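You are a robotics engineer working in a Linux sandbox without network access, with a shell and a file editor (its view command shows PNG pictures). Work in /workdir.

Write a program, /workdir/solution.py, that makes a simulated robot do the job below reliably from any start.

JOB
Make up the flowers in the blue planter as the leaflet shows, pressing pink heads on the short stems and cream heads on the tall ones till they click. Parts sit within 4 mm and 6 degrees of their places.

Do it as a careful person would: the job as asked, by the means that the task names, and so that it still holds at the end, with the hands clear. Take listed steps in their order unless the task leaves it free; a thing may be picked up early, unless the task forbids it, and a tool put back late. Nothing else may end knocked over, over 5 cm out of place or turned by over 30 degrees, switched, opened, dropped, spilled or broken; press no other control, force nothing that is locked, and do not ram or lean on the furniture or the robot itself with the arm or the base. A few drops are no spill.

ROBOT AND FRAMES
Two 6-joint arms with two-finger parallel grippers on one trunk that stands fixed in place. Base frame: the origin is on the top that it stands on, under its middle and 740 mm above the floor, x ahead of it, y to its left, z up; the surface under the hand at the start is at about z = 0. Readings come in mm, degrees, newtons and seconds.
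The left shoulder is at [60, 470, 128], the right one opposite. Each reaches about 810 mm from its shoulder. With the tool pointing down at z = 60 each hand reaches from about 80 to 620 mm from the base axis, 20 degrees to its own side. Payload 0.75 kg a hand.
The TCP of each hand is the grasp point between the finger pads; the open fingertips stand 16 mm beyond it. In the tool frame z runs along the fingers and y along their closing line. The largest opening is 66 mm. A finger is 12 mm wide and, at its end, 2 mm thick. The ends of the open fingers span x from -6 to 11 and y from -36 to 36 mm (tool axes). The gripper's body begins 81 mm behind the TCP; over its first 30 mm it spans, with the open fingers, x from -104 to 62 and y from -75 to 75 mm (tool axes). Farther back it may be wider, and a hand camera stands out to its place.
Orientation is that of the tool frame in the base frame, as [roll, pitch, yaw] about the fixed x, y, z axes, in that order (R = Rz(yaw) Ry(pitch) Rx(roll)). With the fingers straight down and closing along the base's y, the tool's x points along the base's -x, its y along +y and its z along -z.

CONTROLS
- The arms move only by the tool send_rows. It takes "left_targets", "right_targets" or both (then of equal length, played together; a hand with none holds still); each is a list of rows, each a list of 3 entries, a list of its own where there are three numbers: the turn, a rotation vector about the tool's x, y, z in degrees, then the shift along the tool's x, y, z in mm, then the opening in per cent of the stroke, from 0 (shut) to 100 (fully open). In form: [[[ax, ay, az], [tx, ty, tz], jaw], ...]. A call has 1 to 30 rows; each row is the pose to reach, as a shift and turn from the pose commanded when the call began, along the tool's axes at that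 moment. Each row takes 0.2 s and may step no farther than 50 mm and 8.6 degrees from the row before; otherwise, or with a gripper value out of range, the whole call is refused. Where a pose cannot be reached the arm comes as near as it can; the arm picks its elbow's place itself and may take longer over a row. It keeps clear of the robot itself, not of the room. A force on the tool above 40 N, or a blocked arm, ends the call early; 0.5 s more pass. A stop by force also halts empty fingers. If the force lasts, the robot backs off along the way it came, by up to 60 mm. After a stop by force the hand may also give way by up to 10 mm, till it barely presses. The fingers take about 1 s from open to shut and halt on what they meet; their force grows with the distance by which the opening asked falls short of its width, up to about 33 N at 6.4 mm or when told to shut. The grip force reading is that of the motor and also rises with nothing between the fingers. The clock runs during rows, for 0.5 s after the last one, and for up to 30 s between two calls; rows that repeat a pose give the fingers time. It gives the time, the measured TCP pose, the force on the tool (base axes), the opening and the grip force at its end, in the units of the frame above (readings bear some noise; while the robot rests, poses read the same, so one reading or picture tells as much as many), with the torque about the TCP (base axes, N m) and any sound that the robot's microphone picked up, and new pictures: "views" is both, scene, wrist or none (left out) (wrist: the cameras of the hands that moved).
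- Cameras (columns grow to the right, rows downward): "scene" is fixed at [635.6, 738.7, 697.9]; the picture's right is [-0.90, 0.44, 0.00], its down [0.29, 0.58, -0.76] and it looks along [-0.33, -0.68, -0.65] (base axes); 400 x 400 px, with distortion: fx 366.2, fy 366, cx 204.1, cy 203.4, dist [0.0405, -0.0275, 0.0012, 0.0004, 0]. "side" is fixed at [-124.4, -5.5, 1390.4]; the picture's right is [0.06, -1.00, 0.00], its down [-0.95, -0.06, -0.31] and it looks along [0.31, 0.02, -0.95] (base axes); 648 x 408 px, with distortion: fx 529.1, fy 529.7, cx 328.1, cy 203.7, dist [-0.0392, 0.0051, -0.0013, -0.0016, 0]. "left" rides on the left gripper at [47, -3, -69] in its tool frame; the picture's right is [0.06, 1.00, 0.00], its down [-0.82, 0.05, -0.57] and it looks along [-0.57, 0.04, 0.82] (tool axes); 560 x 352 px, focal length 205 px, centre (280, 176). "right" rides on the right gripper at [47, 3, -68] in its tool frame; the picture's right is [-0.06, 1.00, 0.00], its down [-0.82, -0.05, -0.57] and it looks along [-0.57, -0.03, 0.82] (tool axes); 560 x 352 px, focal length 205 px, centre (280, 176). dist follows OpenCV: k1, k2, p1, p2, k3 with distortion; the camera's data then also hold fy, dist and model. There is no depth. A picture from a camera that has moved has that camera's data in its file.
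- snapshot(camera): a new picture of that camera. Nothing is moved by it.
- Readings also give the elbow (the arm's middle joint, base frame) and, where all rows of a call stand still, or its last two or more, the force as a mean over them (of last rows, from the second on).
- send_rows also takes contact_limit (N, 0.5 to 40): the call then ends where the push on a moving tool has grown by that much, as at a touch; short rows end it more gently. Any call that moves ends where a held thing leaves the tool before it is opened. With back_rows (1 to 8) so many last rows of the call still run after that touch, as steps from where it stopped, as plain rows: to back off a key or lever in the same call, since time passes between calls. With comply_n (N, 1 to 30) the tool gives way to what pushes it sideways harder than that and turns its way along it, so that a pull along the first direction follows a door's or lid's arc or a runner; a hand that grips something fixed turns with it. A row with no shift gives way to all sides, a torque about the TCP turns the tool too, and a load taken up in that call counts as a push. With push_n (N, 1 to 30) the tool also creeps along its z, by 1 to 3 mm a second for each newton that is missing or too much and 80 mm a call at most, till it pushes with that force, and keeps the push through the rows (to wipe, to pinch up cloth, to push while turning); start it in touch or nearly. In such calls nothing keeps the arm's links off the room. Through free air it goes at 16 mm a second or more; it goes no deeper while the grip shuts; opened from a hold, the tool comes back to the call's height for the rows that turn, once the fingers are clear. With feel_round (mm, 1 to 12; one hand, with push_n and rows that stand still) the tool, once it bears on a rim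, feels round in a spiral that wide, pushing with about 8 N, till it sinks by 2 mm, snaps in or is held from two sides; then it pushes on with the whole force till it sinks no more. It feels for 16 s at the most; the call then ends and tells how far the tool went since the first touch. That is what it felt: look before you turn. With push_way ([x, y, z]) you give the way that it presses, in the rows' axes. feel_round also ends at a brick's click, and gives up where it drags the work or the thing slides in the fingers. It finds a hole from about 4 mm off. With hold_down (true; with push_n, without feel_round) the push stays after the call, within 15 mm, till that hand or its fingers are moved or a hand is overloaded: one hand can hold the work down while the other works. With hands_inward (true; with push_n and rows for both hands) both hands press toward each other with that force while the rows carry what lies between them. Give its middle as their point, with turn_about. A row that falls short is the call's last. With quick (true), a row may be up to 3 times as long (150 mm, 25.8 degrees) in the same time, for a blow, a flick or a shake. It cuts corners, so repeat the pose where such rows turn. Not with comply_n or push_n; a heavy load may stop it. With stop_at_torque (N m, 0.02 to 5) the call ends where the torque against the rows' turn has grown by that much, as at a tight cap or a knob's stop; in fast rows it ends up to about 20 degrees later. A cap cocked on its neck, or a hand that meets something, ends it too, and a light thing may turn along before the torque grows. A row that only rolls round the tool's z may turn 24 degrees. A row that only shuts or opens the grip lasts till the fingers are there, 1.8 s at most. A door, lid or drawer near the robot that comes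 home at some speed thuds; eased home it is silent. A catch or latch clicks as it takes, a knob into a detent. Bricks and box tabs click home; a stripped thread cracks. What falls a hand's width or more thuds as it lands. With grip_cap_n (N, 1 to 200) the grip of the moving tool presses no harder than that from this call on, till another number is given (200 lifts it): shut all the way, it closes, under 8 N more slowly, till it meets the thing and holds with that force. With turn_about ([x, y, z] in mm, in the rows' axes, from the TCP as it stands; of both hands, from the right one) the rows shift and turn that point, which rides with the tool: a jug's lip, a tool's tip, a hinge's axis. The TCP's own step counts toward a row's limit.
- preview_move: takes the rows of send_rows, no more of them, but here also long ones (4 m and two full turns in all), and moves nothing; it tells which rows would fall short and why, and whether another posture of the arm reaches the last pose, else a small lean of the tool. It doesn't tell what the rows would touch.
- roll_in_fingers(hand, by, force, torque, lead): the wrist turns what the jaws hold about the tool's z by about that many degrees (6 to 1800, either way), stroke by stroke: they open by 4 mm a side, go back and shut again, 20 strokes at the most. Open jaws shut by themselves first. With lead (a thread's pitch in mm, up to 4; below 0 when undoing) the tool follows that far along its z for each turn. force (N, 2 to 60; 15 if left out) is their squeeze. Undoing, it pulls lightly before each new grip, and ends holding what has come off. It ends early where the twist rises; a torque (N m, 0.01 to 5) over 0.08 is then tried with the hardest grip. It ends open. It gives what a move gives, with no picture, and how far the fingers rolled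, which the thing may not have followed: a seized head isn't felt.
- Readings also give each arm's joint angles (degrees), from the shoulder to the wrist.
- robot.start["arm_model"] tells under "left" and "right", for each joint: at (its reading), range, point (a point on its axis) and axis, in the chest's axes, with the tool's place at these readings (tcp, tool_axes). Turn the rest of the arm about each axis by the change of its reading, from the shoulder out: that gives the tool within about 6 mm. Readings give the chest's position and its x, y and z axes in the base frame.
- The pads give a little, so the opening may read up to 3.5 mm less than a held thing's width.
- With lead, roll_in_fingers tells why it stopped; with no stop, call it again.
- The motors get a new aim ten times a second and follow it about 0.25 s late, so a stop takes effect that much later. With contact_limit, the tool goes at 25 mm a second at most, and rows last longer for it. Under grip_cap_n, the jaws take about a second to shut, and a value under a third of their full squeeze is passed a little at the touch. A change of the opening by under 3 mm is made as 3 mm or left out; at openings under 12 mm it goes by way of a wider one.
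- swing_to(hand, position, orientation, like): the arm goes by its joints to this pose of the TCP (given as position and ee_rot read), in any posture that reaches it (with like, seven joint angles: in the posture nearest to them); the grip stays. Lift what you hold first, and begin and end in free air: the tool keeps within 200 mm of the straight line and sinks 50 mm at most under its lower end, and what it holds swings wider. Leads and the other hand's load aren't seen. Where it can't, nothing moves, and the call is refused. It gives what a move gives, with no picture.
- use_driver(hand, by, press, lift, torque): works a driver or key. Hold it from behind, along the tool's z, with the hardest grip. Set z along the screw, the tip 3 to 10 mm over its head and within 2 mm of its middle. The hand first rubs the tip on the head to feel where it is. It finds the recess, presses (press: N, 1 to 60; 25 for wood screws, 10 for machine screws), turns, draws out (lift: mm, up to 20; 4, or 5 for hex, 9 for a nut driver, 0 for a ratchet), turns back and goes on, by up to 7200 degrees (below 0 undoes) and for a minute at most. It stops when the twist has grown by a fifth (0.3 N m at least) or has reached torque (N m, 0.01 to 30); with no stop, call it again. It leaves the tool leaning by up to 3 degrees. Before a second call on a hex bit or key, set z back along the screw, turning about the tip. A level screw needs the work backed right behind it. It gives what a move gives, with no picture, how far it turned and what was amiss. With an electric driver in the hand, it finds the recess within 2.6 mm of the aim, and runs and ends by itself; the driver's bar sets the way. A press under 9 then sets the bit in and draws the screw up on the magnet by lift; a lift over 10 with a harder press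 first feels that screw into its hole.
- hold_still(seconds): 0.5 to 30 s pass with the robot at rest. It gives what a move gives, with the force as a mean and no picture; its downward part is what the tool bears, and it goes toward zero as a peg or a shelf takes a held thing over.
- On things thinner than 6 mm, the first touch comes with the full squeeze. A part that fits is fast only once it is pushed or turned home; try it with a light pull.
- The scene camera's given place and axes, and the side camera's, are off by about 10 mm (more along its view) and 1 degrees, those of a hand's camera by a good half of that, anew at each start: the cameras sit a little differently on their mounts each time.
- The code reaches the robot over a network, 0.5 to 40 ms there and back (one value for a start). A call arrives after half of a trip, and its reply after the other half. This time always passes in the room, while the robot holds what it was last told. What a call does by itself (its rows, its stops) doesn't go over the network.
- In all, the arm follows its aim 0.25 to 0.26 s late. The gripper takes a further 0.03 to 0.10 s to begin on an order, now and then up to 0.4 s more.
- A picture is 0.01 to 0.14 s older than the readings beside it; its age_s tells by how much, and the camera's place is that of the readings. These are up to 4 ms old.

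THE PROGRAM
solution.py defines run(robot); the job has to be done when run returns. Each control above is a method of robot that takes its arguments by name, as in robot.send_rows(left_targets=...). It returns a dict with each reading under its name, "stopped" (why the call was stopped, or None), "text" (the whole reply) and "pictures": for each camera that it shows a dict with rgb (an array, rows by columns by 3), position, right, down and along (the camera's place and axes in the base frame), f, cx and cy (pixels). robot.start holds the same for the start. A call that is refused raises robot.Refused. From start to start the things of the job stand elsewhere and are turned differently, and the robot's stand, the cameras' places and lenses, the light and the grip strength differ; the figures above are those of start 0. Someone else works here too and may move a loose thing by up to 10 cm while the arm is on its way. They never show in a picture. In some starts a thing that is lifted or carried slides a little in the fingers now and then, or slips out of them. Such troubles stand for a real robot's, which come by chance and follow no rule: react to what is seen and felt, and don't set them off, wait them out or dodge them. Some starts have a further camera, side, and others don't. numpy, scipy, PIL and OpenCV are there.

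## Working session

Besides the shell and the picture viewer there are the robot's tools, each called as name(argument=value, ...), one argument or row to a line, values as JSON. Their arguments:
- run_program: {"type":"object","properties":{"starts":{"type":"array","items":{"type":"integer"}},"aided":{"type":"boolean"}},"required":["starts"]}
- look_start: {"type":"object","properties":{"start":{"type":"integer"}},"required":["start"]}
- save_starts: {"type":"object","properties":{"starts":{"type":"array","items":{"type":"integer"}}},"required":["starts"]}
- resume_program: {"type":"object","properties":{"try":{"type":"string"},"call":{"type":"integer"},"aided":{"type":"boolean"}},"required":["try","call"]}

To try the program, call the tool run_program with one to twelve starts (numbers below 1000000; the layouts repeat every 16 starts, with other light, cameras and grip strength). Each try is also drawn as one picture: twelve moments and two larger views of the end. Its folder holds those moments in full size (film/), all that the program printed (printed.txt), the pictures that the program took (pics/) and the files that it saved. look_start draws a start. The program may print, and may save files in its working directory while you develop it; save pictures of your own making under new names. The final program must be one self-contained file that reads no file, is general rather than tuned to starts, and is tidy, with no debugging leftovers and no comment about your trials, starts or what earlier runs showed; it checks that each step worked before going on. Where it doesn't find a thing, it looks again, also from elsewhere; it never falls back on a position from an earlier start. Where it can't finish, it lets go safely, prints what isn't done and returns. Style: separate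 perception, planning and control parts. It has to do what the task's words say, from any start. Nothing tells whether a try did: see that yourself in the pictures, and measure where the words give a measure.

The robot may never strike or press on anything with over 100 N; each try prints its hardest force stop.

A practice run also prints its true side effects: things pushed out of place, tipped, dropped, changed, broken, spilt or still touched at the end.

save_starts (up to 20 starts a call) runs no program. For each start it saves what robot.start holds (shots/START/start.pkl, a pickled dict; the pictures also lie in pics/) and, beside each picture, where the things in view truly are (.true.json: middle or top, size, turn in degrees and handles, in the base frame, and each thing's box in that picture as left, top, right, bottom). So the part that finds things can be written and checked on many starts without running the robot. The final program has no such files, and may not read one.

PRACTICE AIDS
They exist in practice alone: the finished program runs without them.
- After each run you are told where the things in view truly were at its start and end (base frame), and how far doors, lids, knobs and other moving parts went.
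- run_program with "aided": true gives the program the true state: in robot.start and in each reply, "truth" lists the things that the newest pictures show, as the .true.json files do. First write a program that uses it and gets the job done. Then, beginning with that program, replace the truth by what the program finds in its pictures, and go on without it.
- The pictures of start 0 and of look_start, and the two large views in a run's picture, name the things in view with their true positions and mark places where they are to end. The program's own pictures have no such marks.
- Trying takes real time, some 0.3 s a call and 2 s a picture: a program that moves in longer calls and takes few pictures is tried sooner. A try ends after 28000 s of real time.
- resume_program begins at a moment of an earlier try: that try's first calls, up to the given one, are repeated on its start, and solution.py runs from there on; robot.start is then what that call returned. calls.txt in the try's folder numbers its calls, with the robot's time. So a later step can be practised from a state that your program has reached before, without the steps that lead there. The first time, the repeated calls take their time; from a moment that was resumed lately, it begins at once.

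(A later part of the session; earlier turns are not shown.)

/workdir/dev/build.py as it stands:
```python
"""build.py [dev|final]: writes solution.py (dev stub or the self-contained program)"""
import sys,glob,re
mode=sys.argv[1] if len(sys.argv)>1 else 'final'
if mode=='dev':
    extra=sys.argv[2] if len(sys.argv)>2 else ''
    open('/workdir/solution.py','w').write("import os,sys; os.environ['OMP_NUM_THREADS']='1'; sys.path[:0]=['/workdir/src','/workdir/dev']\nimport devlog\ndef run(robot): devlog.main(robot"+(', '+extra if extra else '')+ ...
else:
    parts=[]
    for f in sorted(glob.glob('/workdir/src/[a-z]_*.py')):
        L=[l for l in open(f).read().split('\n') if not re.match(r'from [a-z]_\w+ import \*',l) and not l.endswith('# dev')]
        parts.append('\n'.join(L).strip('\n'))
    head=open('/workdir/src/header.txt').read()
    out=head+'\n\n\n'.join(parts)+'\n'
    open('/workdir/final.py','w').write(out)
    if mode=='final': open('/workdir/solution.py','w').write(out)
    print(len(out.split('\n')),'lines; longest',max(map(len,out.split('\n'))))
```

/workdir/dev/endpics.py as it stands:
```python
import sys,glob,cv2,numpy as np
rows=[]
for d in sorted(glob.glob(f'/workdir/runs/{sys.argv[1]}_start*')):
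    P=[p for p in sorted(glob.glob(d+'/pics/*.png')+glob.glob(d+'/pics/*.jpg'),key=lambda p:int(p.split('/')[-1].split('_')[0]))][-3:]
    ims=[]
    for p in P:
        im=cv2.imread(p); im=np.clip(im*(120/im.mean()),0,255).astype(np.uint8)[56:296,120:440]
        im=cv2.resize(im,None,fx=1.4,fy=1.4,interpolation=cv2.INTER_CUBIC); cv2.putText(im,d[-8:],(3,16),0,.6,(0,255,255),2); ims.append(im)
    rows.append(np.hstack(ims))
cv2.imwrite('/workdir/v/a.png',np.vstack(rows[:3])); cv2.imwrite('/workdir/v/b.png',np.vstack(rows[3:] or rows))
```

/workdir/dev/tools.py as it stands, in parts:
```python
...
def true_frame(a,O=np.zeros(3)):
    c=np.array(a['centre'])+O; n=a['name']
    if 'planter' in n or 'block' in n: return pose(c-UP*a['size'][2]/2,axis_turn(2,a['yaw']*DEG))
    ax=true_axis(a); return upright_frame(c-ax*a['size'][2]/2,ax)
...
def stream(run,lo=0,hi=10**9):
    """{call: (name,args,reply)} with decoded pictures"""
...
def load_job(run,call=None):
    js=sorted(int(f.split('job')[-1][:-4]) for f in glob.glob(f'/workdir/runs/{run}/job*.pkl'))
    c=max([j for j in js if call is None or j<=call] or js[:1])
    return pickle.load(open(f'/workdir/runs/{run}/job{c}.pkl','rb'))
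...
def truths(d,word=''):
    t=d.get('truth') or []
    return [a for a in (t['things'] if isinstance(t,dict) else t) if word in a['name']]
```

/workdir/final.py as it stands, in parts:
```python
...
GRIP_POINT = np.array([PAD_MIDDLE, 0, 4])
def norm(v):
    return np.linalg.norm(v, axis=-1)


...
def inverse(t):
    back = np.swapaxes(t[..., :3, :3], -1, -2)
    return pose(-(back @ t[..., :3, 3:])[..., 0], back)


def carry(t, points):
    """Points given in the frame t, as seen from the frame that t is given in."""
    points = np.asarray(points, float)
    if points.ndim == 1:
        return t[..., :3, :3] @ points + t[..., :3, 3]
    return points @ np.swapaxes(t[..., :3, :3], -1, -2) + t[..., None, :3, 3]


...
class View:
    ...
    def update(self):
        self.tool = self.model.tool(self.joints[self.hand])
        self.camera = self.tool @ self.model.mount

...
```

```bash
cd /workdir && sed -n "812,1045p" runs/041_start5012/out.txt | grep -v " move \|   off" | cut -c1-150 | awk '!/creep/ || NR%2==0'
```

```text
775    goal [268.4 274.7 141.8] change [-1.2  1.3 -1.5] sd 3.74 tilt [-0.43  0.95]
778 gauge [0.97 68 0.99] [1 43 0.94]
778    goal [268.2 274.  141.4] change [-0.18 -0.64 -0.39] sd 3.3 tilt [ 0.76 -0.4 ]
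779 viewpoint right [ 103. -179.   41.]
780 gauge [0.75 49 0.97] [0.95 25 0.95]
780    goal [269.1 274.9 140.8] change [ 0.91  0.89 -0.61] sd 0.61 tilt [-0.2 -1.1]
783       creep [ 0.6 -0.1 -2. ] [ 0.9 -0.6  2.2]
785       creep [ 0.5  -0.08  1.  ] [-0.2 -1.4  1.8]
786 gauge [0.63 50 0.98] [0.96 24 0.95]
786    goal [269.1 274.9 140.5] change [-0.01 -0.03 -0.29] sd 0.51 tilt [-0.75 -0.26]
787       creep [ 0.8 -0.4 -5.4] [ 1.1 -0.9  2. ]
789       creep [-0.2  0.2 -4.9] [ 0.4 -0.7  1.9]
791       creep [-0.2  0.2 -2.9] [0.3 0.4 3.7]
792       press 6.1 -0.4
793       press 10.4 -0.3
796       creep [-0.4 -0.1 16.8] [ 1.1 -0.6 -0.2]
798       creep [-0.1 -0.9 12.8] [-0.5  0.6 -2.9]
800       creep [0.2 0.1 5.7] [ 0.7  0.1 -3.2]
802       creep [ 0.24  0.42 -0.14] [ 0.  -1.1 -2.7]
803 comes along? 0.04 15 0.2 gap 18.25
804 SETBACK the pink head missed its stem
804 HOLD pink head left 0.1  
809 viewpoint right [-115. -116.   34.]
810 gauge [0.83 103 0.99] [1 41 0.94]
810    goal [268.9 274.4 140.7] change [-0.6  0.8 -2.6] sd 3.76 tilt [-1.1  1.2]
813 gauge [0.96 79 0.99] [1 42 0.94]
813    goal [267.9 273.8 140. ] change [-1.1 -0.6 -0.7] sd 3.3 tilt [-0.54 -0.08]
814 viewpoint right [ 103. -180.   41.]
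815 gauge [0.97 49 0.99] [0.96 23 0.95]
815    goal [268.3 274.2 139.8] change [ 0.41  0.41 -0.12] sd 0.6 tilt [-0.28 -0.16]
816       creep [-1.4 -0.4 -6.2] [ 0.  -0.2  2.6]
818       creep [-0.2 -0.1 -2.5] [ 1.2 -0.2  2.5]
820 gauge [0.93 48 0.96] [0.96 23 0.95]
820    goal [268.3 274.2 139.6] change [ 0.   -0.01 -0.23] sd 0.49 tilt [-0.69  0.07]
820       creep [-0.4 -0.2 -7. ] [ 0.2 -1.   2.3]
822       creep [-0.2 -0.3 -5.1] [1.3 0.1 2.4]
824       creep [ 0.3  0.8 -3.6] [ 0.8 -0.2  1.9]
826       creep [ 0.8  0.6 -2.6] [ 0.3 -1.3  8.9]
828       creep [-0.7  0.2 -2.4] [-0.2 -2.3 11.9]
828       press 9.6 0.1
831       creep [-0.3 -0.2 16.9] [ 1.5 -1.3  2.7]
833       creep [-0.4 -0.4 12. ] [-0.2  1.5 -2.6]
835       creep [-0.3 -0.3  5. ] [-0.1  0.4 -3.4]
837       creep [ 0.66  0.18 -0.19] [ 0.3  0.3 -4.3]
838 comes along? 0.07 15 -0.13 gap 17.59
839 SETBACK the pink head missed its stem
839 HOLD pink head left 0.1  
844 viewpoint right [-96. -95.  29.]
845 gauge [0.82 107 0.99] [0.98 52 0.96]
845    goal [269.6 273.3 141.7] change [ 0.2 -0.  -1.6] sd 3.73 tilt [0.11 0.13]
848 gauge [0.95 109 0.99] [0.98 48 0.96]
848    goal [269.  273.2 141.3] change [-0.64 -0.02 -0.34] sd 3.15 tilt [0.04 0.61]
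850 viewpoint right [ 102. -179.   44.]
851 gauge [0.79 53 0.99] [0.95 24 0.95]
851    goal [270.2 274.4 140.8] change [ 1.2  1.2 -0.6] sd 0.59 tilt [0.57 0.66]
852       creep [-0.  -0.2 -5. ] [ 0.2 -0.3  2.4]
854       creep [-0.34  0.05 -0.54] [-0.2 -0.2  2. ]
856 gauge [0.66 51 0.98] [0.96 25 0.94]
856    goal [270.2 274.4 140.6] change [-0.01 -0.02 -0.18] sd 0.47 tilt [-0.7  -0.31]
856       creep [-0.3  0.  -7.4] [ 0.3 -1.   3.3]
858       creep [ 0.   0.  -4.5] [-0.1 -0.3  2.9]
860       creep [ 0.   0.5 -2.5] [ 0.1 -0.8  3.2]
862       creep [ 0.2  0.8 -1.5] [ 0.7 -0.5  3. ]
864       creep [-0.5  -0.49 -0.33] [ 2.1 -1.5  5.9]
864       press 2.6 2.2
865       press 4.7 2.8
866       press 7.1 3.1
867       press 10.8 3.3
868       press 13.3 3.6
869       press 13.7 4.2
870       press 18 5.1
871       press 18.9 5.3
872       press 21.5 5.5
873       press 20.2 7
874    ! send_rows {'heard': 'snap'}
874       press 23.7 9.6
878 shows pink head 0.83 64 [-0.32 -0.11 -0.49]
878 STEP pink head 5 t=1555 cpu=152 mb=420
878 PICK pink head [542. 601.  20.] left 0.5 0.6  
882 confirm pink head 0.82 109 [0.96 0.13 0.81] [ 1.4 -0.8 -0. ]
885 confirm pink head 0.58 139 [ 0.29 -0.09  0.96] [1.8 0.6 0. ]
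887 confirm pink head 0.62 162 [-0.03  0.3   0.57] [1.8 0.6 0. ]
888       creep [ 0.5  1.  -6.4] [-4.8 -1.7  0.5]
890       creep [-1.5 -0.1 -2.5] [-1.9 -0.7  1.8]
892       creep [-1.5 -0.2  0.4] [1.1 0.3 1.5]
893 closed 40.8 33.2 [-5.3  0.3 27.7] [ 0.27 -0.01 -0.96]
894 HOLD pink head left 0.1  
896 viewpoint right [-96. -95.  30.]
897 gauge [0.8 99 0.09] [1 47 0.97]
897    goal [267.2 203.6 146. ] change [-0.8  0.4  2.7] sd 3.69 tilt [1.5 5.3]
900 gauge [0.97 96 0.99] [1 50 0.97]
900    goal [268.8 204.5 147.1] change [1.6 0.9 1.1] sd 3.18 tilt [ 0.74 -0.37]
901 viewpoint right [  81. -141.   34.]
902 gauge [0.89 74 0.99] [0.98 36 0.95]
902    goal [268.5 204.3 147.2] change [-0.27 -0.27  0.09] sd 0.51 tilt [-0.6 -1.5]
903 SETBACK the pink head has slipped in the fingers
903 HOLD pink head left 0.1  
909 viewpoint right [-115.  -68.   29.]
910 gauge [0.82 122 0.99] [1 49 0.95]
910    goal [268.8 202.3 141.4] change [ 0.8 -0.9 -1.9] sd 3.86 tilt [ 0.9 -1.5]
913 gauge [0.99 85 0.99] [1 51 0.95]
913    goal [268.  201.9 140.8] change [-0.83 -0.4  -0.6 ] sd 3.24 tilt [0.19 0.12]
915 viewpoint right [  79. -142.   34.]
916 gauge [0.85 70 0.99] [0.96 36 0.95]
916    goal [269.4 202.7 140.4] change [ 1.4  0.8 -0.3] sd 0.52 tilt [1.7 0.7]
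919       creep [ 0.5 -0.7 -1.4] [0.  0.1 1.8]
921 gauge [0.8 70 0.99] [0.98 34 0.91]
921    goal [269.3 202.6 140.3] change [-0.07 -0.05 -0.11] sd 0.44 tilt [-0.2  -0.06]
921       creep [ 0.5 -0.2 -6.7] [-0.4  0.2  2. ]
923       creep [ 0.1 -0.1 -4.4] [-0.6 -0.4  2.8]
925       creep [-0.4 -0.2 -2.6] [ 0.4 -0.5  3.8]
927       creep [-0.7  0.8 -2.7] [-1.1 -0.2  8.7]
927       press 6.7 -0.2
928       press 9 -0.1
929       press 12.5 0
932       creep [-0.1  0.3 16.9] [ 0.6 -1.9  0.9]
934       creep [-0.  -1.4 14. ] [ 0.7 -0.2 -3.1]
936       creep [-0.8 -0.2  5.6] [ 1.1 -0.5 -3.9]
938       creep [-0.02  0.47 -0.63] [-0.4 -0.1 -3.3]
939 comes along? 0 19 0.19 gap 18.06
940 SETBACK the pink head missed its stem
940 HOLD pink head left 0.2  
944 viewpoint right [-94. -95.  31.]
945 gauge [0.84 98 0.99] [1 45 0.97]
945    goal [268.  203.8 140.9] change [-0.4  0.8 -2.4] sd 3.86 tilt [-0.02  0.28]
948 gauge [0.96 98 0.99] [0.98 49 0.97]
948    goal [267.1 203.2 140.2] change [-0.89 -0.62 -0.63] sd 3.18 tilt [-0.56  0.6 ]
949 viewpoint right [  80. -142.   33.]
950 gauge [0.86 71 0.99] [1 34 0.95]
950    goal [267.5 203.6 140.2] change [ 0.37  0.38 -0.03] sd 0.54 tilt [-0.54  0.5 ]
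952       creep [ 0.3 -1.5 -3.9] [-0.4  1.3 -0.5]
954       creep [ 0.1 -0.4 -2.5] [0.7 0.5 1.4]
956       creep [-0.4   0.52  0.23] [0.8 0.2 3.2]
957 gauge [0.88 71 0.99] [0.95 35 0.68]
957    goal [267.5 203.5 140.2] change [-0.02 -0.02 -0.04] sd 0.44 tilt [0.33 0.21]
958       creep [-0.4  0.3 -6. ] [ 0.1 -0.3  1.9]
960       creep [-0.4  0.  -3.7] [ 0.5 -0.4  2.4]
962       creep [ 0.2 -0.3 -1.6] [ 0.9 -1.   4.7]
964       creep [-0.39  1.   -0.92] [ 1.3 -0.3  7.2]
965       press 6.8 2.6
966       press 9.5 2.9
967       press 13.3 3.2
968       press 11.9 3.8
969       press 15 4.2
970       press 19 4.9
971       press 21.2 5.1
972       press 24.5 5.4
973       press 24.9 5.6
```

View /workdir/v/a.png

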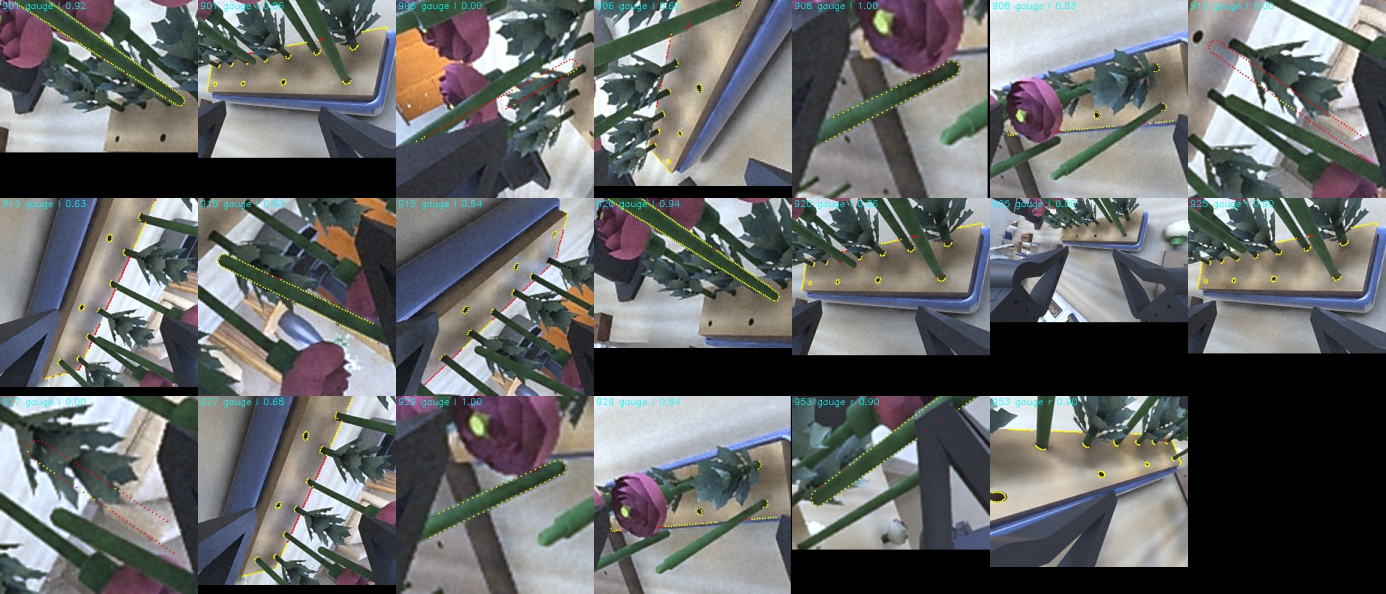

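```bash
cd /workdir && python dev/build.py final && python -m py_compile solution.py && grep -n "log(\|show(\|# dev\|open(\|pickle\|truth" solution.py | head; python -m pyflakes solution.py 2>&1 | head; diff <(cat bak/final_v2.py) solution.py | grep -c '^[<>]'; sed -n 1,40p solution.py; cp solution.py bak/cand_v3.py; rm -rf bak/src_v3; cp -r src bak/src_v3
```

```text
2889 lines; longest 120
651:        red, green, blue = cv2.split(np.log(smooth / view.model.table_colour.astype(np.float32) + 0.06))
726:        drop = amount[:, :-6] * norm(np.log((rgb[:, :-6] + 20) / (rgb[:, 6:] + 20))) / 0.4
python3.13: No module named pyflakes
205
"""Makes up the flowers in the blue planter as the leaflet shows.

The hand cameras first sweep the table; their pictures calibrate both arms and show where the parts
and the obstacles are. Each part is then picked up by one hand and led into its place while the other
hand's camera watches. The file goes from geometry and the parts' shapes through perception and
planning to control, and ends with the job's steps.
"""
import collections
import contextlib
import functools
import itertools

import cv2
import numpy as np
from scipy import ndimage
from scipy.sparse import coo_matrix
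from scipy.sparse.csgraph import connected_components, dijkstra
from scipy.spatial import cKDTree
from scipy.spatial.distance import cdist
from scipy.spatial.transform import Rotation

# ======================================================================================
# Geometry and kinematics (mm, radians; a pose is a 4 x 4 matrix)
# ======================================================================================

DEG = np.pi / 180
EX, EY, UP = np.eye(3)
SIDE = {'left': 1.0, 'right': -1.0}
OTHER = {'left': 'right', 'right': 'left'}
JOINT_LOW = np.array([-170, -100, 27, -171, -102, -171]) * DEG
JOINT_HIGH = np.array([170, 67, 170, 171, 123, 171]) * DEG
ELBOW_OFFSET, LINK, WRIST_TO_TCP = 60.0, 300.0, 200.0
FULL_OPENING, PAD_MIDDLE = 66.0, 3.0
GRIP_POINT = np.array([PAD_MIDDLE, 0, 4])


def norm(v):
    return np.linalg.norm(v, axis=-1)
```

run_program(
  starts=[80015,80005,80004,80012,80014,80003],
)

```text
start 80015: the program ran to its end; ended at 1688 s after 1075 calls; force stops 0; side effects: none; picture: runs/042_start80015/film.png
truly, at the start (base frame, mm): blue stoneware planter middle [195.0, -115.0, 22.0], turned 105.0 degrees; drilled oak block middle [353.0, 70.0, 25.0], turned 87.0 degrees; leaf sprig middle [303.0, -259.0, 25.0], turned 6.0 degrees; leaf sprig middle [537.0, -94.0, 26.0], turned -131.0 degrees; leaf sprig middle [602.0, -305.0, 26.0], turned 11.0 degrees; leaf sprig middle [529.0, -172.0, 25.0], turned 180.0 degrees; short flower stem middle [405.0, -154.0, 73.0], turned -90.0 degrees; short flower stem middle [405.0, -220.0, 73.0], turned -90.0 degrees; short flower stem middle [405.0, -286.0, 73.0], turned -90.0 degrees; tall flower stem middle [463.0, -124.0, 97.0], turned -90.0 degrees; tall flower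 stem middle [463.0, -190.0, 97.0], turned -90.0 degrees; tall flower stem middle [463.0, -256.0, 97.0], turned -90.0 degrees; tall flower stem middle [463.0, -321.0, 97.0], turned -90.0 degrees; pink flower head middle [223.0, 161.0, 20.0], turned 7.0 degrees; pink flower head middle [453.0, 58.0, 20.0], turned 85.0 degrees; pink flower head middle [190.0, 519.0, 20.0], turned -35.0 degrees
truly, at the end (base frame, mm): blue stoneware planter middle [195.0, -115.0, 22.0], turned 105.0 degrees; drilled oak block middle [194.0, -114.0, 33.0], turned 105.0 degrees; leaf sprig middle [201.0, -76.0, 69.0], turned 30.0 degrees; leaf sprig middle [183.0, -9.0, 69.0], turned -1.0 degrees; leaf sprig middle [236.0, -211.0, 69.0], turned 135.0 degrees; leaf sprig middle [219.0, -144.0, 69.0], turned 151.0 degrees; short flower stem middle [192.0, -42.0, 75.0], turned -69.0 degrees; short flower stem middle [210.0, -110.0, 75.0], turned -32.0 degrees; short flower stem middle [227.0, -177.0, 75.0], turned -60.0 degrees; tall flower stem middle [153.0, -15.0, 99.0], turned -60.0 degrees; tall flower stem middle [171.0, -85.0, 99.0], turned -62.0 degrees; tall flower stem middle [188.0, -151.0, 99.0], turned -49.0 degrees; tall flower stem middle [207.0, -218.0, 99.0], turned -60.0 degrees; pink flower head middle [225.0, -176.0, 153.0], turned -22.0 degrees; pink flower head middle [192.0, -41.0, 153.0], turned 62.0 degrees; pink flower head middle [210.0, -109.0, 153.0], turned 70.0 degrees
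pink head: the pink head missed its stem
cream head: the cream head missed its stem
The arrangement is made up.

start 80005: the program ran to its end; ended at 1722 s after 1032 calls; force stops 1, the hardest at 40 N; side effects: none; picture: runs/042_start80005/film.png
truly, at the start (base frame, mm): blue stoneware planter middle [185.0, 256.0, 22.0], turned 7.0 degrees; drilled oak block middle [462.0, 142.0, 25.0], turned 117.0 degrees; leaf sprig middle [275.0, 102.0, 26.0], turned 119.0 degrees; leaf sprig middle [598.0, -139.0, 26.0], turned -63.0 degrees; leaf sprig middle [168.0, -146.0, 26.0], turned 46.0 degrees; leaf sprig middle [320.0, -168.0, 55.0], turned -63.0 degrees; short flower stem middle [405.0, -54.0, 73.0], turned -90.0 degrees; short flower stem middle [405.0, -120.0, 73.0], turned -90.0 degrees; short flower stem middle [405.0, -186.0, 73.0], turned -90.0 degrees; tall flower stem middle [463.0, -24.0, 97.0], turned -90.0 degrees; tall flower stem middle [463.0, -90.0, 97.0], turned -90.0 degrees; tall flower stem middle [463.0, -156.0, 97.0], turned -90.0 degrees; tall flower stem middle [463.0, -221.0, 97.0], turned -90.0 degrees; pink flower head middle [195.0, 391.0, 20.0], turned 174.0 degrees; pink flower head middle [450.0, 416.0, 30.0], turned -82.0 degrees; pink flower head middle [398.0, 618.0, 20.0], turned 7.0 degrees
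truly, at the end (base frame, mm): blue stoneware planter middle [185.0, 255.0, 22.0], turned 7.0 degrees; drilled oak block middle [184.0, 256.0, 33.0], turned -173.0 degrees; leaf sprig middle [286.0, 285.0, 69.0], turned 141.0 degrees; leaf sprig middle [147.0, 267.0, 69.0], turned -171.0 degrees; leaf sprig middle [216.0, 276.0, 69.0], turned -157.0 degrees; leaf sprig middle [77.0, 258.0, 69.0], turned -38.0 degrees; short flower stem middle [252.0, 280.0, 75.0], turned -98.0 degrees; short flower stem middle [182.0, 271.0, 75.0], turned -141.0 degrees; short flower stem middle [113.0, 262.0, 75.0], turned -68.0 degrees; tall flower stem middle [289.0, 253.0, 99.0], turned -97.0 degrees; tall flower stem middle [221.0, 244.0, 99.0], turned -141.0 degrees; tall flower stem middle [81.0, 228.0, 99.0], turned -38.0 degrees; tall flower stem middle [151.0, 235.0, 99.0], turned 13.0 degrees; pink flower head middle [182.0, 271.0, 154.0], turned -59.0 degrees; pink flower head middle [113.0, 262.0, 153.0], turned -152.0 degrees; pink flower head middle [252.0, 280.0, 153.0], turned -105.0 degrees
pink head: the right arm has no free way
The arrangement is made up.

start 80004: the program ran to its end; ended at 1892 s after 1149 calls; force stops 0; side effects: none; picture: runs/042_start80004/film.png
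truly, at the start (base frame, mm): blue stoneware planter middle [285.0, 270.0, 22.0], turned -90.0 degrees; drilled oak block middle [506.0, 255.0, 25.0], turned -99.0 degrees; leaf sprig middle [385.0, 179.0, 26.0], turned 56.0 degrees; leaf sprig middle [558.0, -7.0, 26.0], turned -91.0 degrees; leaf sprig middle [567.0, -106.0, 26.0], turned -25.0 degrees; leaf sprig middle [168.0, -145.0, 26.0], turned -164.0 degrees; short flower stem middle [405.0, 46.0, 73.0], turned -90.0 degrees; short flower stem middle [405.0, -20.0, 73.0], turned -90.0 degrees; short flower stem middle [405.0, -86.0, 73.0], turned -90.0 degrees; tall flower stem middle [463.0, 76.0, 97.0], turned -90.0 degrees; tall flower stem middle [463.0, 10.0, 97.0], turned -90.0 degrees; tall flower stem middle [463.0, -56.0, 97.0], turned -90.0 degrees; tall flower stem middle [463.0, -121.0, 97.0], turned -90.0 degrees; pink flower head middle [474.0, 531.0, 30.0], turned -10.0 degrees; pink flower head middle [405.0, 511.0, 30.0], turned -59.0 degrees; pink flower head middle [539.0, 604.0, 20.0], turned 24.0 degrees
truly, at the end (base frame, mm): blue stoneware planter middle [289.0, 260.0, 22.0], turned -90.0 degrees; drilled oak block middle [288.0, 261.0, 33.0], turned -90.0 degrees; leaf sprig middle [272.0, 295.0, 69.0], turned 153.0 degrees; leaf sprig middle [272.0, 155.0, 69.0], turned 160.0 degrees; leaf sprig middle [271.0, 226.0, 69.0], turned -165.0 degrees; leaf sprig middle [272.0, 366.0, 69.0], turned 76.0 degrees; short flower stem middle [271.0, 332.0, 75.0], turned -74.0 degrees; short flower stem middle [272.0, 260.0, 75.0], turned -94.0 degrees; short flower stem middle [272.0, 190.0, 75.0], turned -76.0 degrees; tall flower stem middle [304.0, 366.0, 99.0], turned -67.0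 degrees; tall flower stem middle [304.0, 296.0, 99.0], turned -89.0 degrees; tall flower stem middle [304.0, 226.0, 99.0], turned -66.0 degrees; tall flower stem middle [303.0, 157.0, 99.0], turned -96.0 degrees; pink flower head middle [270.0, 333.0, 153.0], turned -11.0 degrees; pink flower head middle [272.0, 260.0, 153.0], turned -165.0 degrees; pink flower head middle [272.0, 190.0, 153.0], turned -62.0 degrees
sprig: the sprig is not where it was
pink head: the pink head is not where it was
cream head: no loose cream head is in sight
The arrangement is made up.

start 80012: the program ran to its end; ended at 1845 s after 1201 calls; force stops 0; side effects: none; picture: runs/042_start80012/film.png
truly, at the start (base frame, mm): blue stoneware planter middle [185.0, -30.0, 22.0], turned -90.0 degrees; drilled oak block middle [335.0, -30.0, 25.0], turned -90.0 degrees; leaf sprig middle [418.0, 125.0, 30.0], turned -91.0 degrees; leaf sprig middle [512.0, -324.0, 26.0], turned -16.0 degrees; leaf sprig middle [223.0, -25.0, 48.0], turned 53.0 degrees; leaf sprig middle [-2.0, -194.0, 26.0], turned 101.0 degrees; short flower stem middle [308.0, -243.0, 73.0], turned -95.0 degrees; short flower stem middle [303.0, -309.0, 73.0], turned -95.0 degrees; short flower stem middle [297.0, -375.0, 73.0], turned -95.0 degrees; tall flower stem middle [368.0, -218.0, 97.0], turned -95.0 degrees; tall flower stem middle [363.0, -284.0, 97.0], turned -95.0 degrees; tall flower stem middle [357.0, -349.0, 97.0], turned -95.0 degrees; tall flower stem middle [352.0, -414.0, 97.0], turned -95.0 degrees; pink flower head middle [92.0, 24.0, 20.0], turned 161.0 degrees; pink flower head middle [418.0, -40.0, 20.0], turned 0.0 degrees; pink flower head middle [69.0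, 192.0, 20.0], turned 18.0 degrees
truly, at the end (base frame, mm): blue stoneware planter middle [185.0, -29.0, 22.0], turned -90.0 degrees; drilled oak block middle [184.0, -29.0, 33.0], turned -90.0 degrees; leaf sprig middle [169.0, -134.0, 69.0], turned 177.0 degrees; leaf sprig middle [169.0, -64.0, 69.0], turned 134.0 degrees; leaf sprig middle [169.0, 76.0, 69.0], turned -164.0 degrees; leaf sprig middle [169.0, 6.0, 69.0], turned 143.0 degrees; short flower stem middle [169.0, -99.0, 75.0], turned -32.0 degrees; short flower stem middle [169.0, -29.0, 75.0], turned -47.0 degrees; short flower stem middle [169.0, 41.0, 75.0], turned -55.0 degrees; tall flower stem middle [200.0, -134.0, 99.0], turned -69.0 degrees; tall flower stem middle [199.0, -63.0, 99.0], turned -45.0 degrees; tall flower stem middle [201.0, 6.0, 99.0], turned 4.0 degrees; tall flower stem middle [201.0, 76.0, 99.0], turned -25.0 degrees; pink flower head middle [169.0, -100.0, 154.0], turned -138.0 degrees; pink flower head middle [169.0, -29.0, 153.0], turned 31.0 degrees; pink flower head middle [169.0, 41.0, 153.0], turned 80.0 degrees
sprig: the sprig is not where it was
pink head: the pink head missed its stem
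pink head: the pink head missed its stem
tall stem: the tall stem has slipped in the fingers
tall stem: the tall stem has slipped in the fingers
The arrangement is made up.

start 80014: the program ran to its end; ended at 1851 s after 1154 calls; force stops 0; side effects: none; picture: runs/042_start80014/film.png
truly, at the start (base frame, mm): blue stoneware planter middle [235.0, 120.0, 22.0], turned -90.0 degrees; drilled oak block middle [429.0, 100.0, 25.0], turned -83.0 degrees; leaf sprig middle [537.0, -188.0, 26.0], turned 166.0 degrees; leaf sprig middle [124.0, -215.0, 26.0], turned -152.0 degrees; leaf sprig middle [286.0, -257.0, 41.0], turned -60.0 degrees; leaf sprig middle [108.0, -16.0, 26.0], turned -12.0 degrees; short flower stem middle [352.0, -129.0, 73.0], turned -90.0 degrees; short flower stem middle [352.0, -195.0, 73.0], turned -90.0 degrees; short flower stem middle [352.0, -261.0, 73.0], turned -90.0 degrees; tall flower stem middle [409.0, -98.0, 97.0], turned -90.0 degrees; tall flower stem middle [409.0, -164.0, 97.0], turned -90.0 degrees; tall flower stem middle [410.0, -230.0, 97.0], turned -90.0 degrees; tall flower stem middle [410.0, -295.0, 97.0], turned -90.0 degrees; pink flower head middle [401.0, 515.0, 20.0], turned 11.0 degrees; pink flower head middle [513.0, 404.0, 20.0], turned -142.0 degrees; pink flower head middle [331.0, 204.0, 20.0], turned -165.0 degrees
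truly, at the end (base frame, mm): blue stoneware planter middle [234.0, 113.0, 22.0], turned -90.0 degrees; drilled oak block middle [233.0, 113.0, 33.0], turned -90.0 degrees; leaf sprig middle [217.0, 77.0, 69.0], turned 164.0 degrees; leaf sprig middle [216.0, 217.0, 69.0], turned -52.0 degrees; leaf sprig middle [218.0, 7.0, 69.0], turned -74.0 degrees; leaf sprig middle [216.0, 147.0, 69.0], turned 165.0 degrees; short flower stem middle [216.0, 182.0, 75.0], turned -105.0 degrees; short flower stem middle [217.0, 42.0, 75.0], turned -45.0 degrees; short flower stem middle [217.0, 112.0, 75.0], turned -15.0 degrees; tall flower stem middle [249.0, 217.0, 99.0], turned -105.0 degrees; tall flower stem middle [250.0, 7.0, 99.0], turned -75.0 degrees; tall flower stem middle [248.0, 79.0, 99.0], turned -133.0 degrees; tall flower stem middle [249.0, 148.0, 99.0], turned 15.0 degrees; pink flower head middle [216.0, 182.0, 153.0], turned -111.0 degrees; pink flower head middle [217.0, 42.0, 153.0], turned 160.0 degrees; pink flower head middle [217.0, 112.0, 153.0], turned -140.0 degrees
pink head: the pink head missed its stem
tall stem: the tall stem has slipped in the fingers
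tall stem: the tall stem has slipped in the fingers
tall stem: the tall stem has slipped in the fingers
tall stem: the tall stem has slipped in the fingers
tall stem: the tall stem has slipped in the fingers
cream head: the cream head has slipped in the fingers
The arrangement is made up.

start 80003: the program ran to its end; ended at 1721 s after 1125 calls; force stops 0; side effects: none; picture: runs/042_start80003/film.png
truly, at the start (base frame, mm): blue stoneware planter middle [231.0, 8.0, 22.0], turned -109.0 degrees; drilled oak block middle [466.0, 39.0, 25.0], turned 94.0 degrees; leaf sprig middle [280.0, -4.0, 34.0], turned 12.0 degrees; leaf sprig middle [164.0, -257.0, 26.0], turned -6.0 degrees; leaf sprig middle [573.0, -271.0, 26.0], turned 136.0 degrees; leaf sprig middle [317.0, -316.0, 33.0], turned -27.0 degrees; short flower stem middle [405.0, -204.0, 73.0], turned -90.0 degrees; short flower stem middle [405.0, -270.0, 73.0], turned -90.0 degrees; short flower stem middle [405.0, -336.0, 73.0], turned -90.0 degrees; tall flower stem middle [463.0, -174.0, 97.0], turned -90.0 degrees; tall flower stem middle [463.0, -240.0, 97.0], turned -90.0 degrees; tall flower stem middle [463.0, -306.0, 97.0], turned -90.0 degrees; tall flower stem middle [463.0, -371.0, 97.0], turned -90.0 degrees; pink flower head middle [438.0, 340.0, 30.0], turned -115.0 degrees; pink flower head middle [188.0, 243.0, 20.0], turned 20.0 degrees; pink flower head middle [614.0, 286.0, 20.0], turned -155.0 degrees
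truly, at the end (base frame, mm): blue stoneware planter middle [229.0, 10.0, 22.0], turned -110.0 degrees; drilled oak block middle [228.0, 10.0, 33.0], turned 70.0 degrees; leaf sprig middle [231.0, -29.0, 69.0], turned -65.0 degrees; leaf sprig middle [207.0, -94.0, 69.0], turned 146.0 degrees; leaf sprig middle [278.0, 103.0, 69.0], turned -155.0 degrees; leaf sprig middle [255.0, 37.0, 69.0], turned 95.0 degrees; short flower stem middle [267.0, 70.0, 75.0], turned -40.0 degrees; short flower stem middle [243.0, 4.0, 75.0], turned -36.0 degrees; short flower stem middle [219.0, -60.0, 75.0], turned -35.0 degrees; tall flower stem middle [249.0, 114.0, 99.0], turned -54.0 degrees; tall flower stem middle [224.0, 50.0, 99.0], turned -36.0 degrees; tall flower stem middle [200.0, -16.0, 99.0], turned -38.0 degrees; tall flower stem middle [177.0, -81.0, 99.0], turned -37.0 degrees; pink flower head middle [243.0, 4.0, 153.0], turned -165.0 degrees; pink flower head middle [218.0, -58.0, 153.0], turned 61.0 degrees; pink flower head middle [267.0, 70.0, 153.0], turned -178.0 degrees
The arrangement is made up.
```

```bash
cd /workdir && python dev/endpics.py 042 && cmp solution.py bak/cand_v3.py && echo same
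```

```text
same
```

View /workdir/v/a.png

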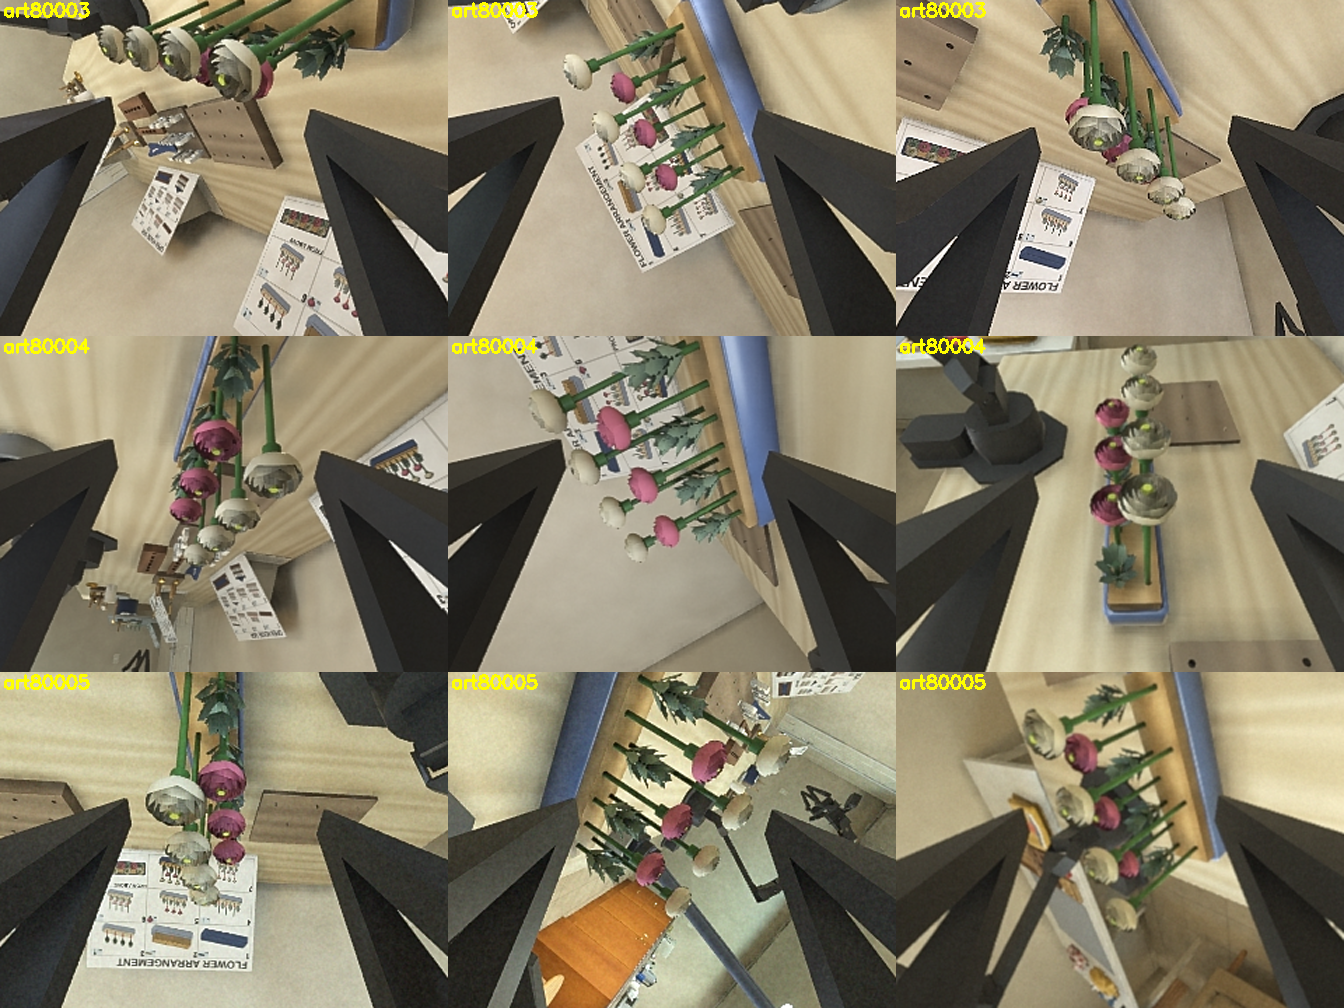

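View /workdir/v/b.png

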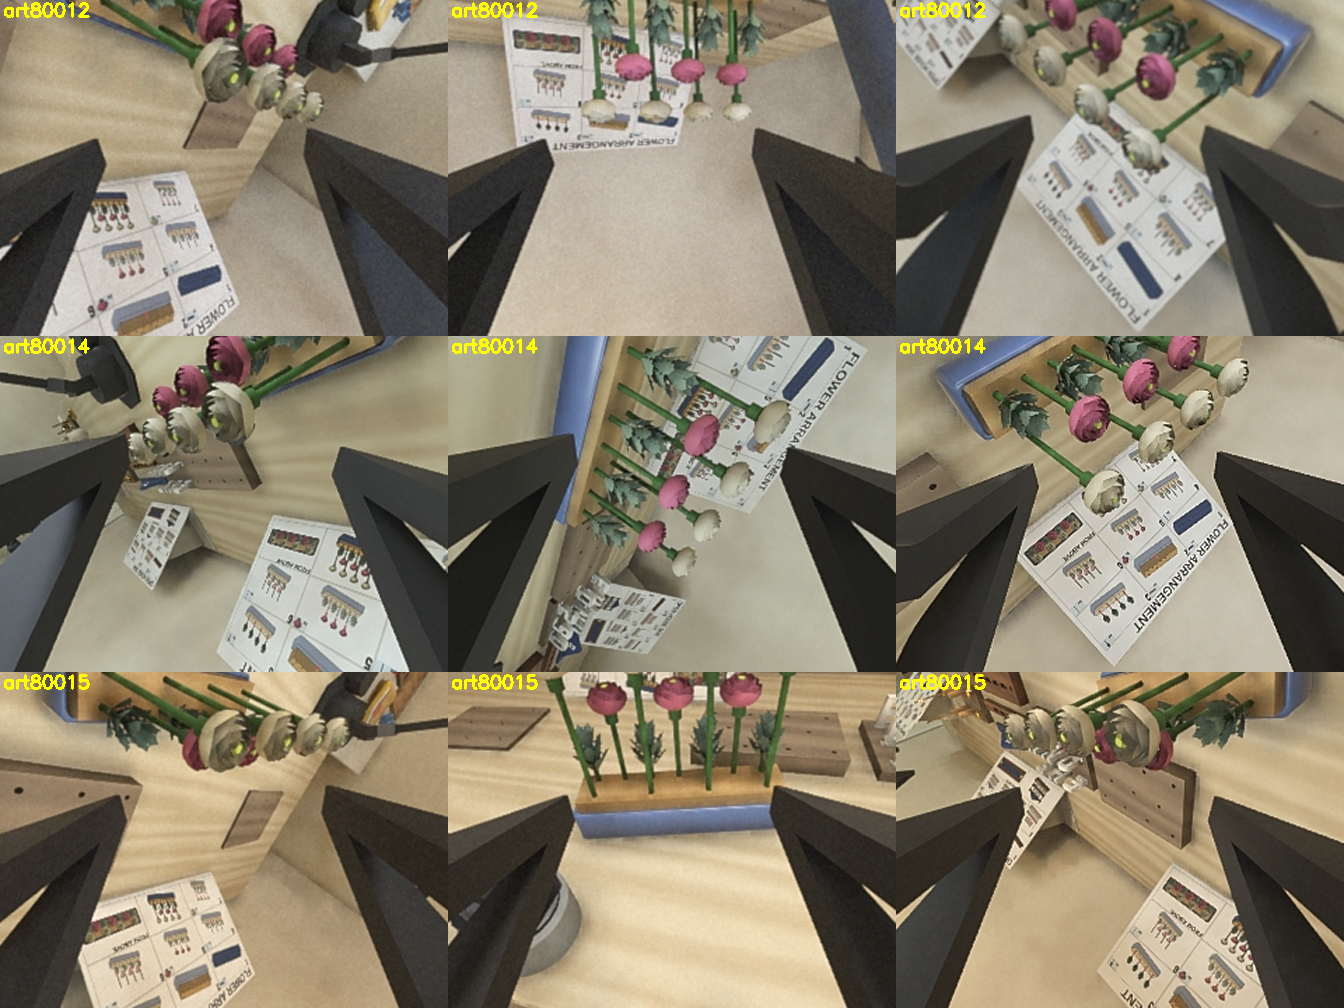

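```bash
cd /workdir/dev && cat > t69.py <<'EOF'
from tools import *
run,lo,hi,hand=sys.argv[1],int(sys.argv[2]),int(sys.argv[3]),sys.argv[4]
job=load_job(run,lo); S=stream(run,lo-30,hi); rep=dict(job.rig.link.reply)
for c in sorted(S):
    rep.update(S[c][2])
    if c<lo or S[c][0]!='snapshot': continue
    job.rig.link.reply=rep; tool=job.rig.arms[hand].tool
    T=[a for a in truths(S[c][2],'tall')]
    for a in T:
        f=true_frame(a); l=inverse(tool)@f; g=carry(inverse(l),GRIP_POINT)
        if norm(g[:2])<25: print(c,'true centre',a['centre'],'tilt',a['tilt'],'yaw',a['yaw'],'in tool: foot',l[:3,3].round(1),'axis',l[:3,2].round(2),'grip',g.round(1))
EOF
python t69.py 041_start5022 885 962 right; python t69.py 041_start5022 940 965 left; sed -n 1,60p ../src/g_plan.py
```

```text
890 true centre [410.0, -295.0, 97.0] tilt 2 yaw -90.0 in tool: foot [122.6  -2.8 115.6] axis [-0.75  0.06 -0.66] grip [ -0.8   8.5 163.4]
901 true centre [248.0, 153.0, 198.0] tilt 0 yaw -82.0 in tool: foot [124.5   3.  105. ] axis [-0.77  0.   -0.63] grip [  1.6  -3.1 158. ]
906 true centre [250.0, 161.0, 220.0] tilt 9 yaw -35.0 in tool: foot [126.4  -8.  103.3] axis [-0.8  0.1 -0.6] grip [ -1.5   9.7 158.3]
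908 true centre [250.0, 161.0, 222.0] tilt 9 yaw -35.0 in tool: foot [125.7  -8.5 103.1] axis [-0.8   0.1  -0.59] grip [ -0.7   9.6 157.6]
913 true centre [249.0, 163.0, 177.0] tilt 9 yaw -36.0 in tool: foot [126.1 -11.4 102.7] axis [-0.8   0.14 -0.59] grip [ -2.9  11.7 157.7]
915 true centre [249.0, 163.0, 176.0] tilt 9 yaw -36.0 in tool: foot [126.  -11.3 102.6] axis [-0.8   0.14 -0.59] grip [ -3.1  11.8 157.6]
920 true centre [251.0, 155.0, 189.0] tilt 1 yaw -81.0 in tool: foot [122.9   1.  107.4] axis [-0.76  0.01 -0.66] grip [ -2.3   1.6 158.3]
925 true centre [250.0, 158.0, 215.0] tilt 7 yaw -50.0 in tool: foot [126.2  -5.5 102.5] axis [-0.8   0.08 -0.6 ] grip [ -1.7   8.7 157.5]
927 true centre [250.0, 159.0, 213.0] tilt 7 yaw -50.0 in tool: foot [125.9  -5.7 103.5] axis [-0.8   0.08 -0.6 ] grip [ -1.2   9.1 158. ]
929 true centre [250.0, 159.0, 211.0] tilt 7 yaw -50.0 in tool: foot [125.9  -6.  103.7] axis [-0.79  0.08 -0.6 ] grip [ -1.4   8.7 158.2]
953 true centre [246.0, 156.0, 207.0] tilt 0 yaw -48.0 in tool: foot [52.9 -4.1 10.2] axis [-1.   -0.01  0.08] grip [11.   1.4 49.2]
959 true centre [307.0, -81.0, 296.0] tilt 39 yaw 17.0 in tool: foot [ 50.5 -29.4  -4.2] axis [-0.93  0.33  0.17] grip [-1.1 11.8 55.3]
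961 true centre [307.0, -81.0, 297.0] tilt 39 yaw 18.0 in tool: foot [ 50.3 -30.2  -4.6] axis [-0.92  0.34  0.17] grip [-0.7 12.  55.5]
from f_room import *
# ======================================================================================
# Planning
# ======================================================================================

PARK, ALOFT = np.array([[15, -30, 100, 0, 90, 0], [15, -30, 65, 0, 80, 0]]) * DEG
GOOD_COST, WORST_COST = 9.0, 40.0
# Finger openings on the way to a part (usual, and where room is tight), and what shut fingers read round it.
OPENING = {'block': (66, 66), 'sprig': (32, 22), 'stem': (30, 20), 'head': (64, 52)}
EMPTY_WIDTH = 0.6
HELD_WIDTH = {'block': (53, 62), 'sprig': (EMPTY_WIDTH, 9), 'stem': (EMPTY_WIDTH, 9), 'head': (35, 46)}
# The stations of a motion, as (back along the fingers, up) from the pose in which the part is gripped.
PICK_WAY = ((70, 0), (30, 0), (0, 0), (0, 25), (0, 60))
PLACE_WAY = ((0, 70), (0, 35), (0, 0), (20, 0), (50, 0))
HANDOVER_WAY = ((60, 0), (0, 0))
AT_PART = 2


def is_held_width(kind, opening):
    least, most = HELD_WIDTH[family(kind)]
    return least <= opening < most


def mirrored(hand, q):
    """A posture of the left arm, as the same posture of either arm."""
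    return q * (SIDE[hand] ** np.array([1, 0, 0, 1, 0, 1]))


def squeeze(gap, least, wanted):
    """A cost that is nothing at the wanted gap, 2 at the least one, and rises steeply below that."""
    share = np.maximum(wanted - gap, 0) / np.subtract(wanted, least)
    return 2 * share ** 2 + 60 * np.maximum(share - 1, 0)


def posture_cost(q):
    """Postures near a joint's end, with a straight wrist or with a long reach are hard to steer."""
    to_limit = np.minimum(q - JOINT_LOW, JOINT_HIGH - q).min(-1)
    reach = np.sin(q[..., 1] + 0.2) + np.sin(q[..., 1] + q[..., 2])
    return squeeze(to_limit, 2 * DEG, 14 * DEG) + squeeze(np.abs(q[..., 4]), 10 * DEG, 30 * DEG) + (reach / 1.8) ** 4


def travel_cost(a, b):
    return norm((a - b) * [1, 1, 1, 0.6, 0.6, 0.4])


class Grip:
    """A way to hold a part: the tool's pose in the part's frame, and what speaks against holding and fitting so."""

    def __init__(self, kind, tool, hold_cost=0.0):
        tilt = np.arccos(np.clip(-tool[2, 2], -1, 1)) / DEG
        self.tool, self.hold_cost = tool, hold_cost
        self.fit_cost = {'block': (tilt / 25) ** 2, 'head': (tilt / 40) ** 3}.get(family(kind), (tilt / 85) ** 2)


def fouls_part(kind, tool):
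    """Whether a hand that grips a part would touch it with its palm, or a sprig's leaves with its fingers."""
    solids = Thing(kind, inverse(tool)).solids()
    fingers = finger_balls(STEM_RADIUS * 2)
    return ((clearance(solids, PALM[:, :3], 70) - PALM[:, 3]).min() < 12
            or kind == 'sprig' and (clearance(solids[1:], fingers[:, :3], 30) - fingers[:, 3]).min() < 0)
```

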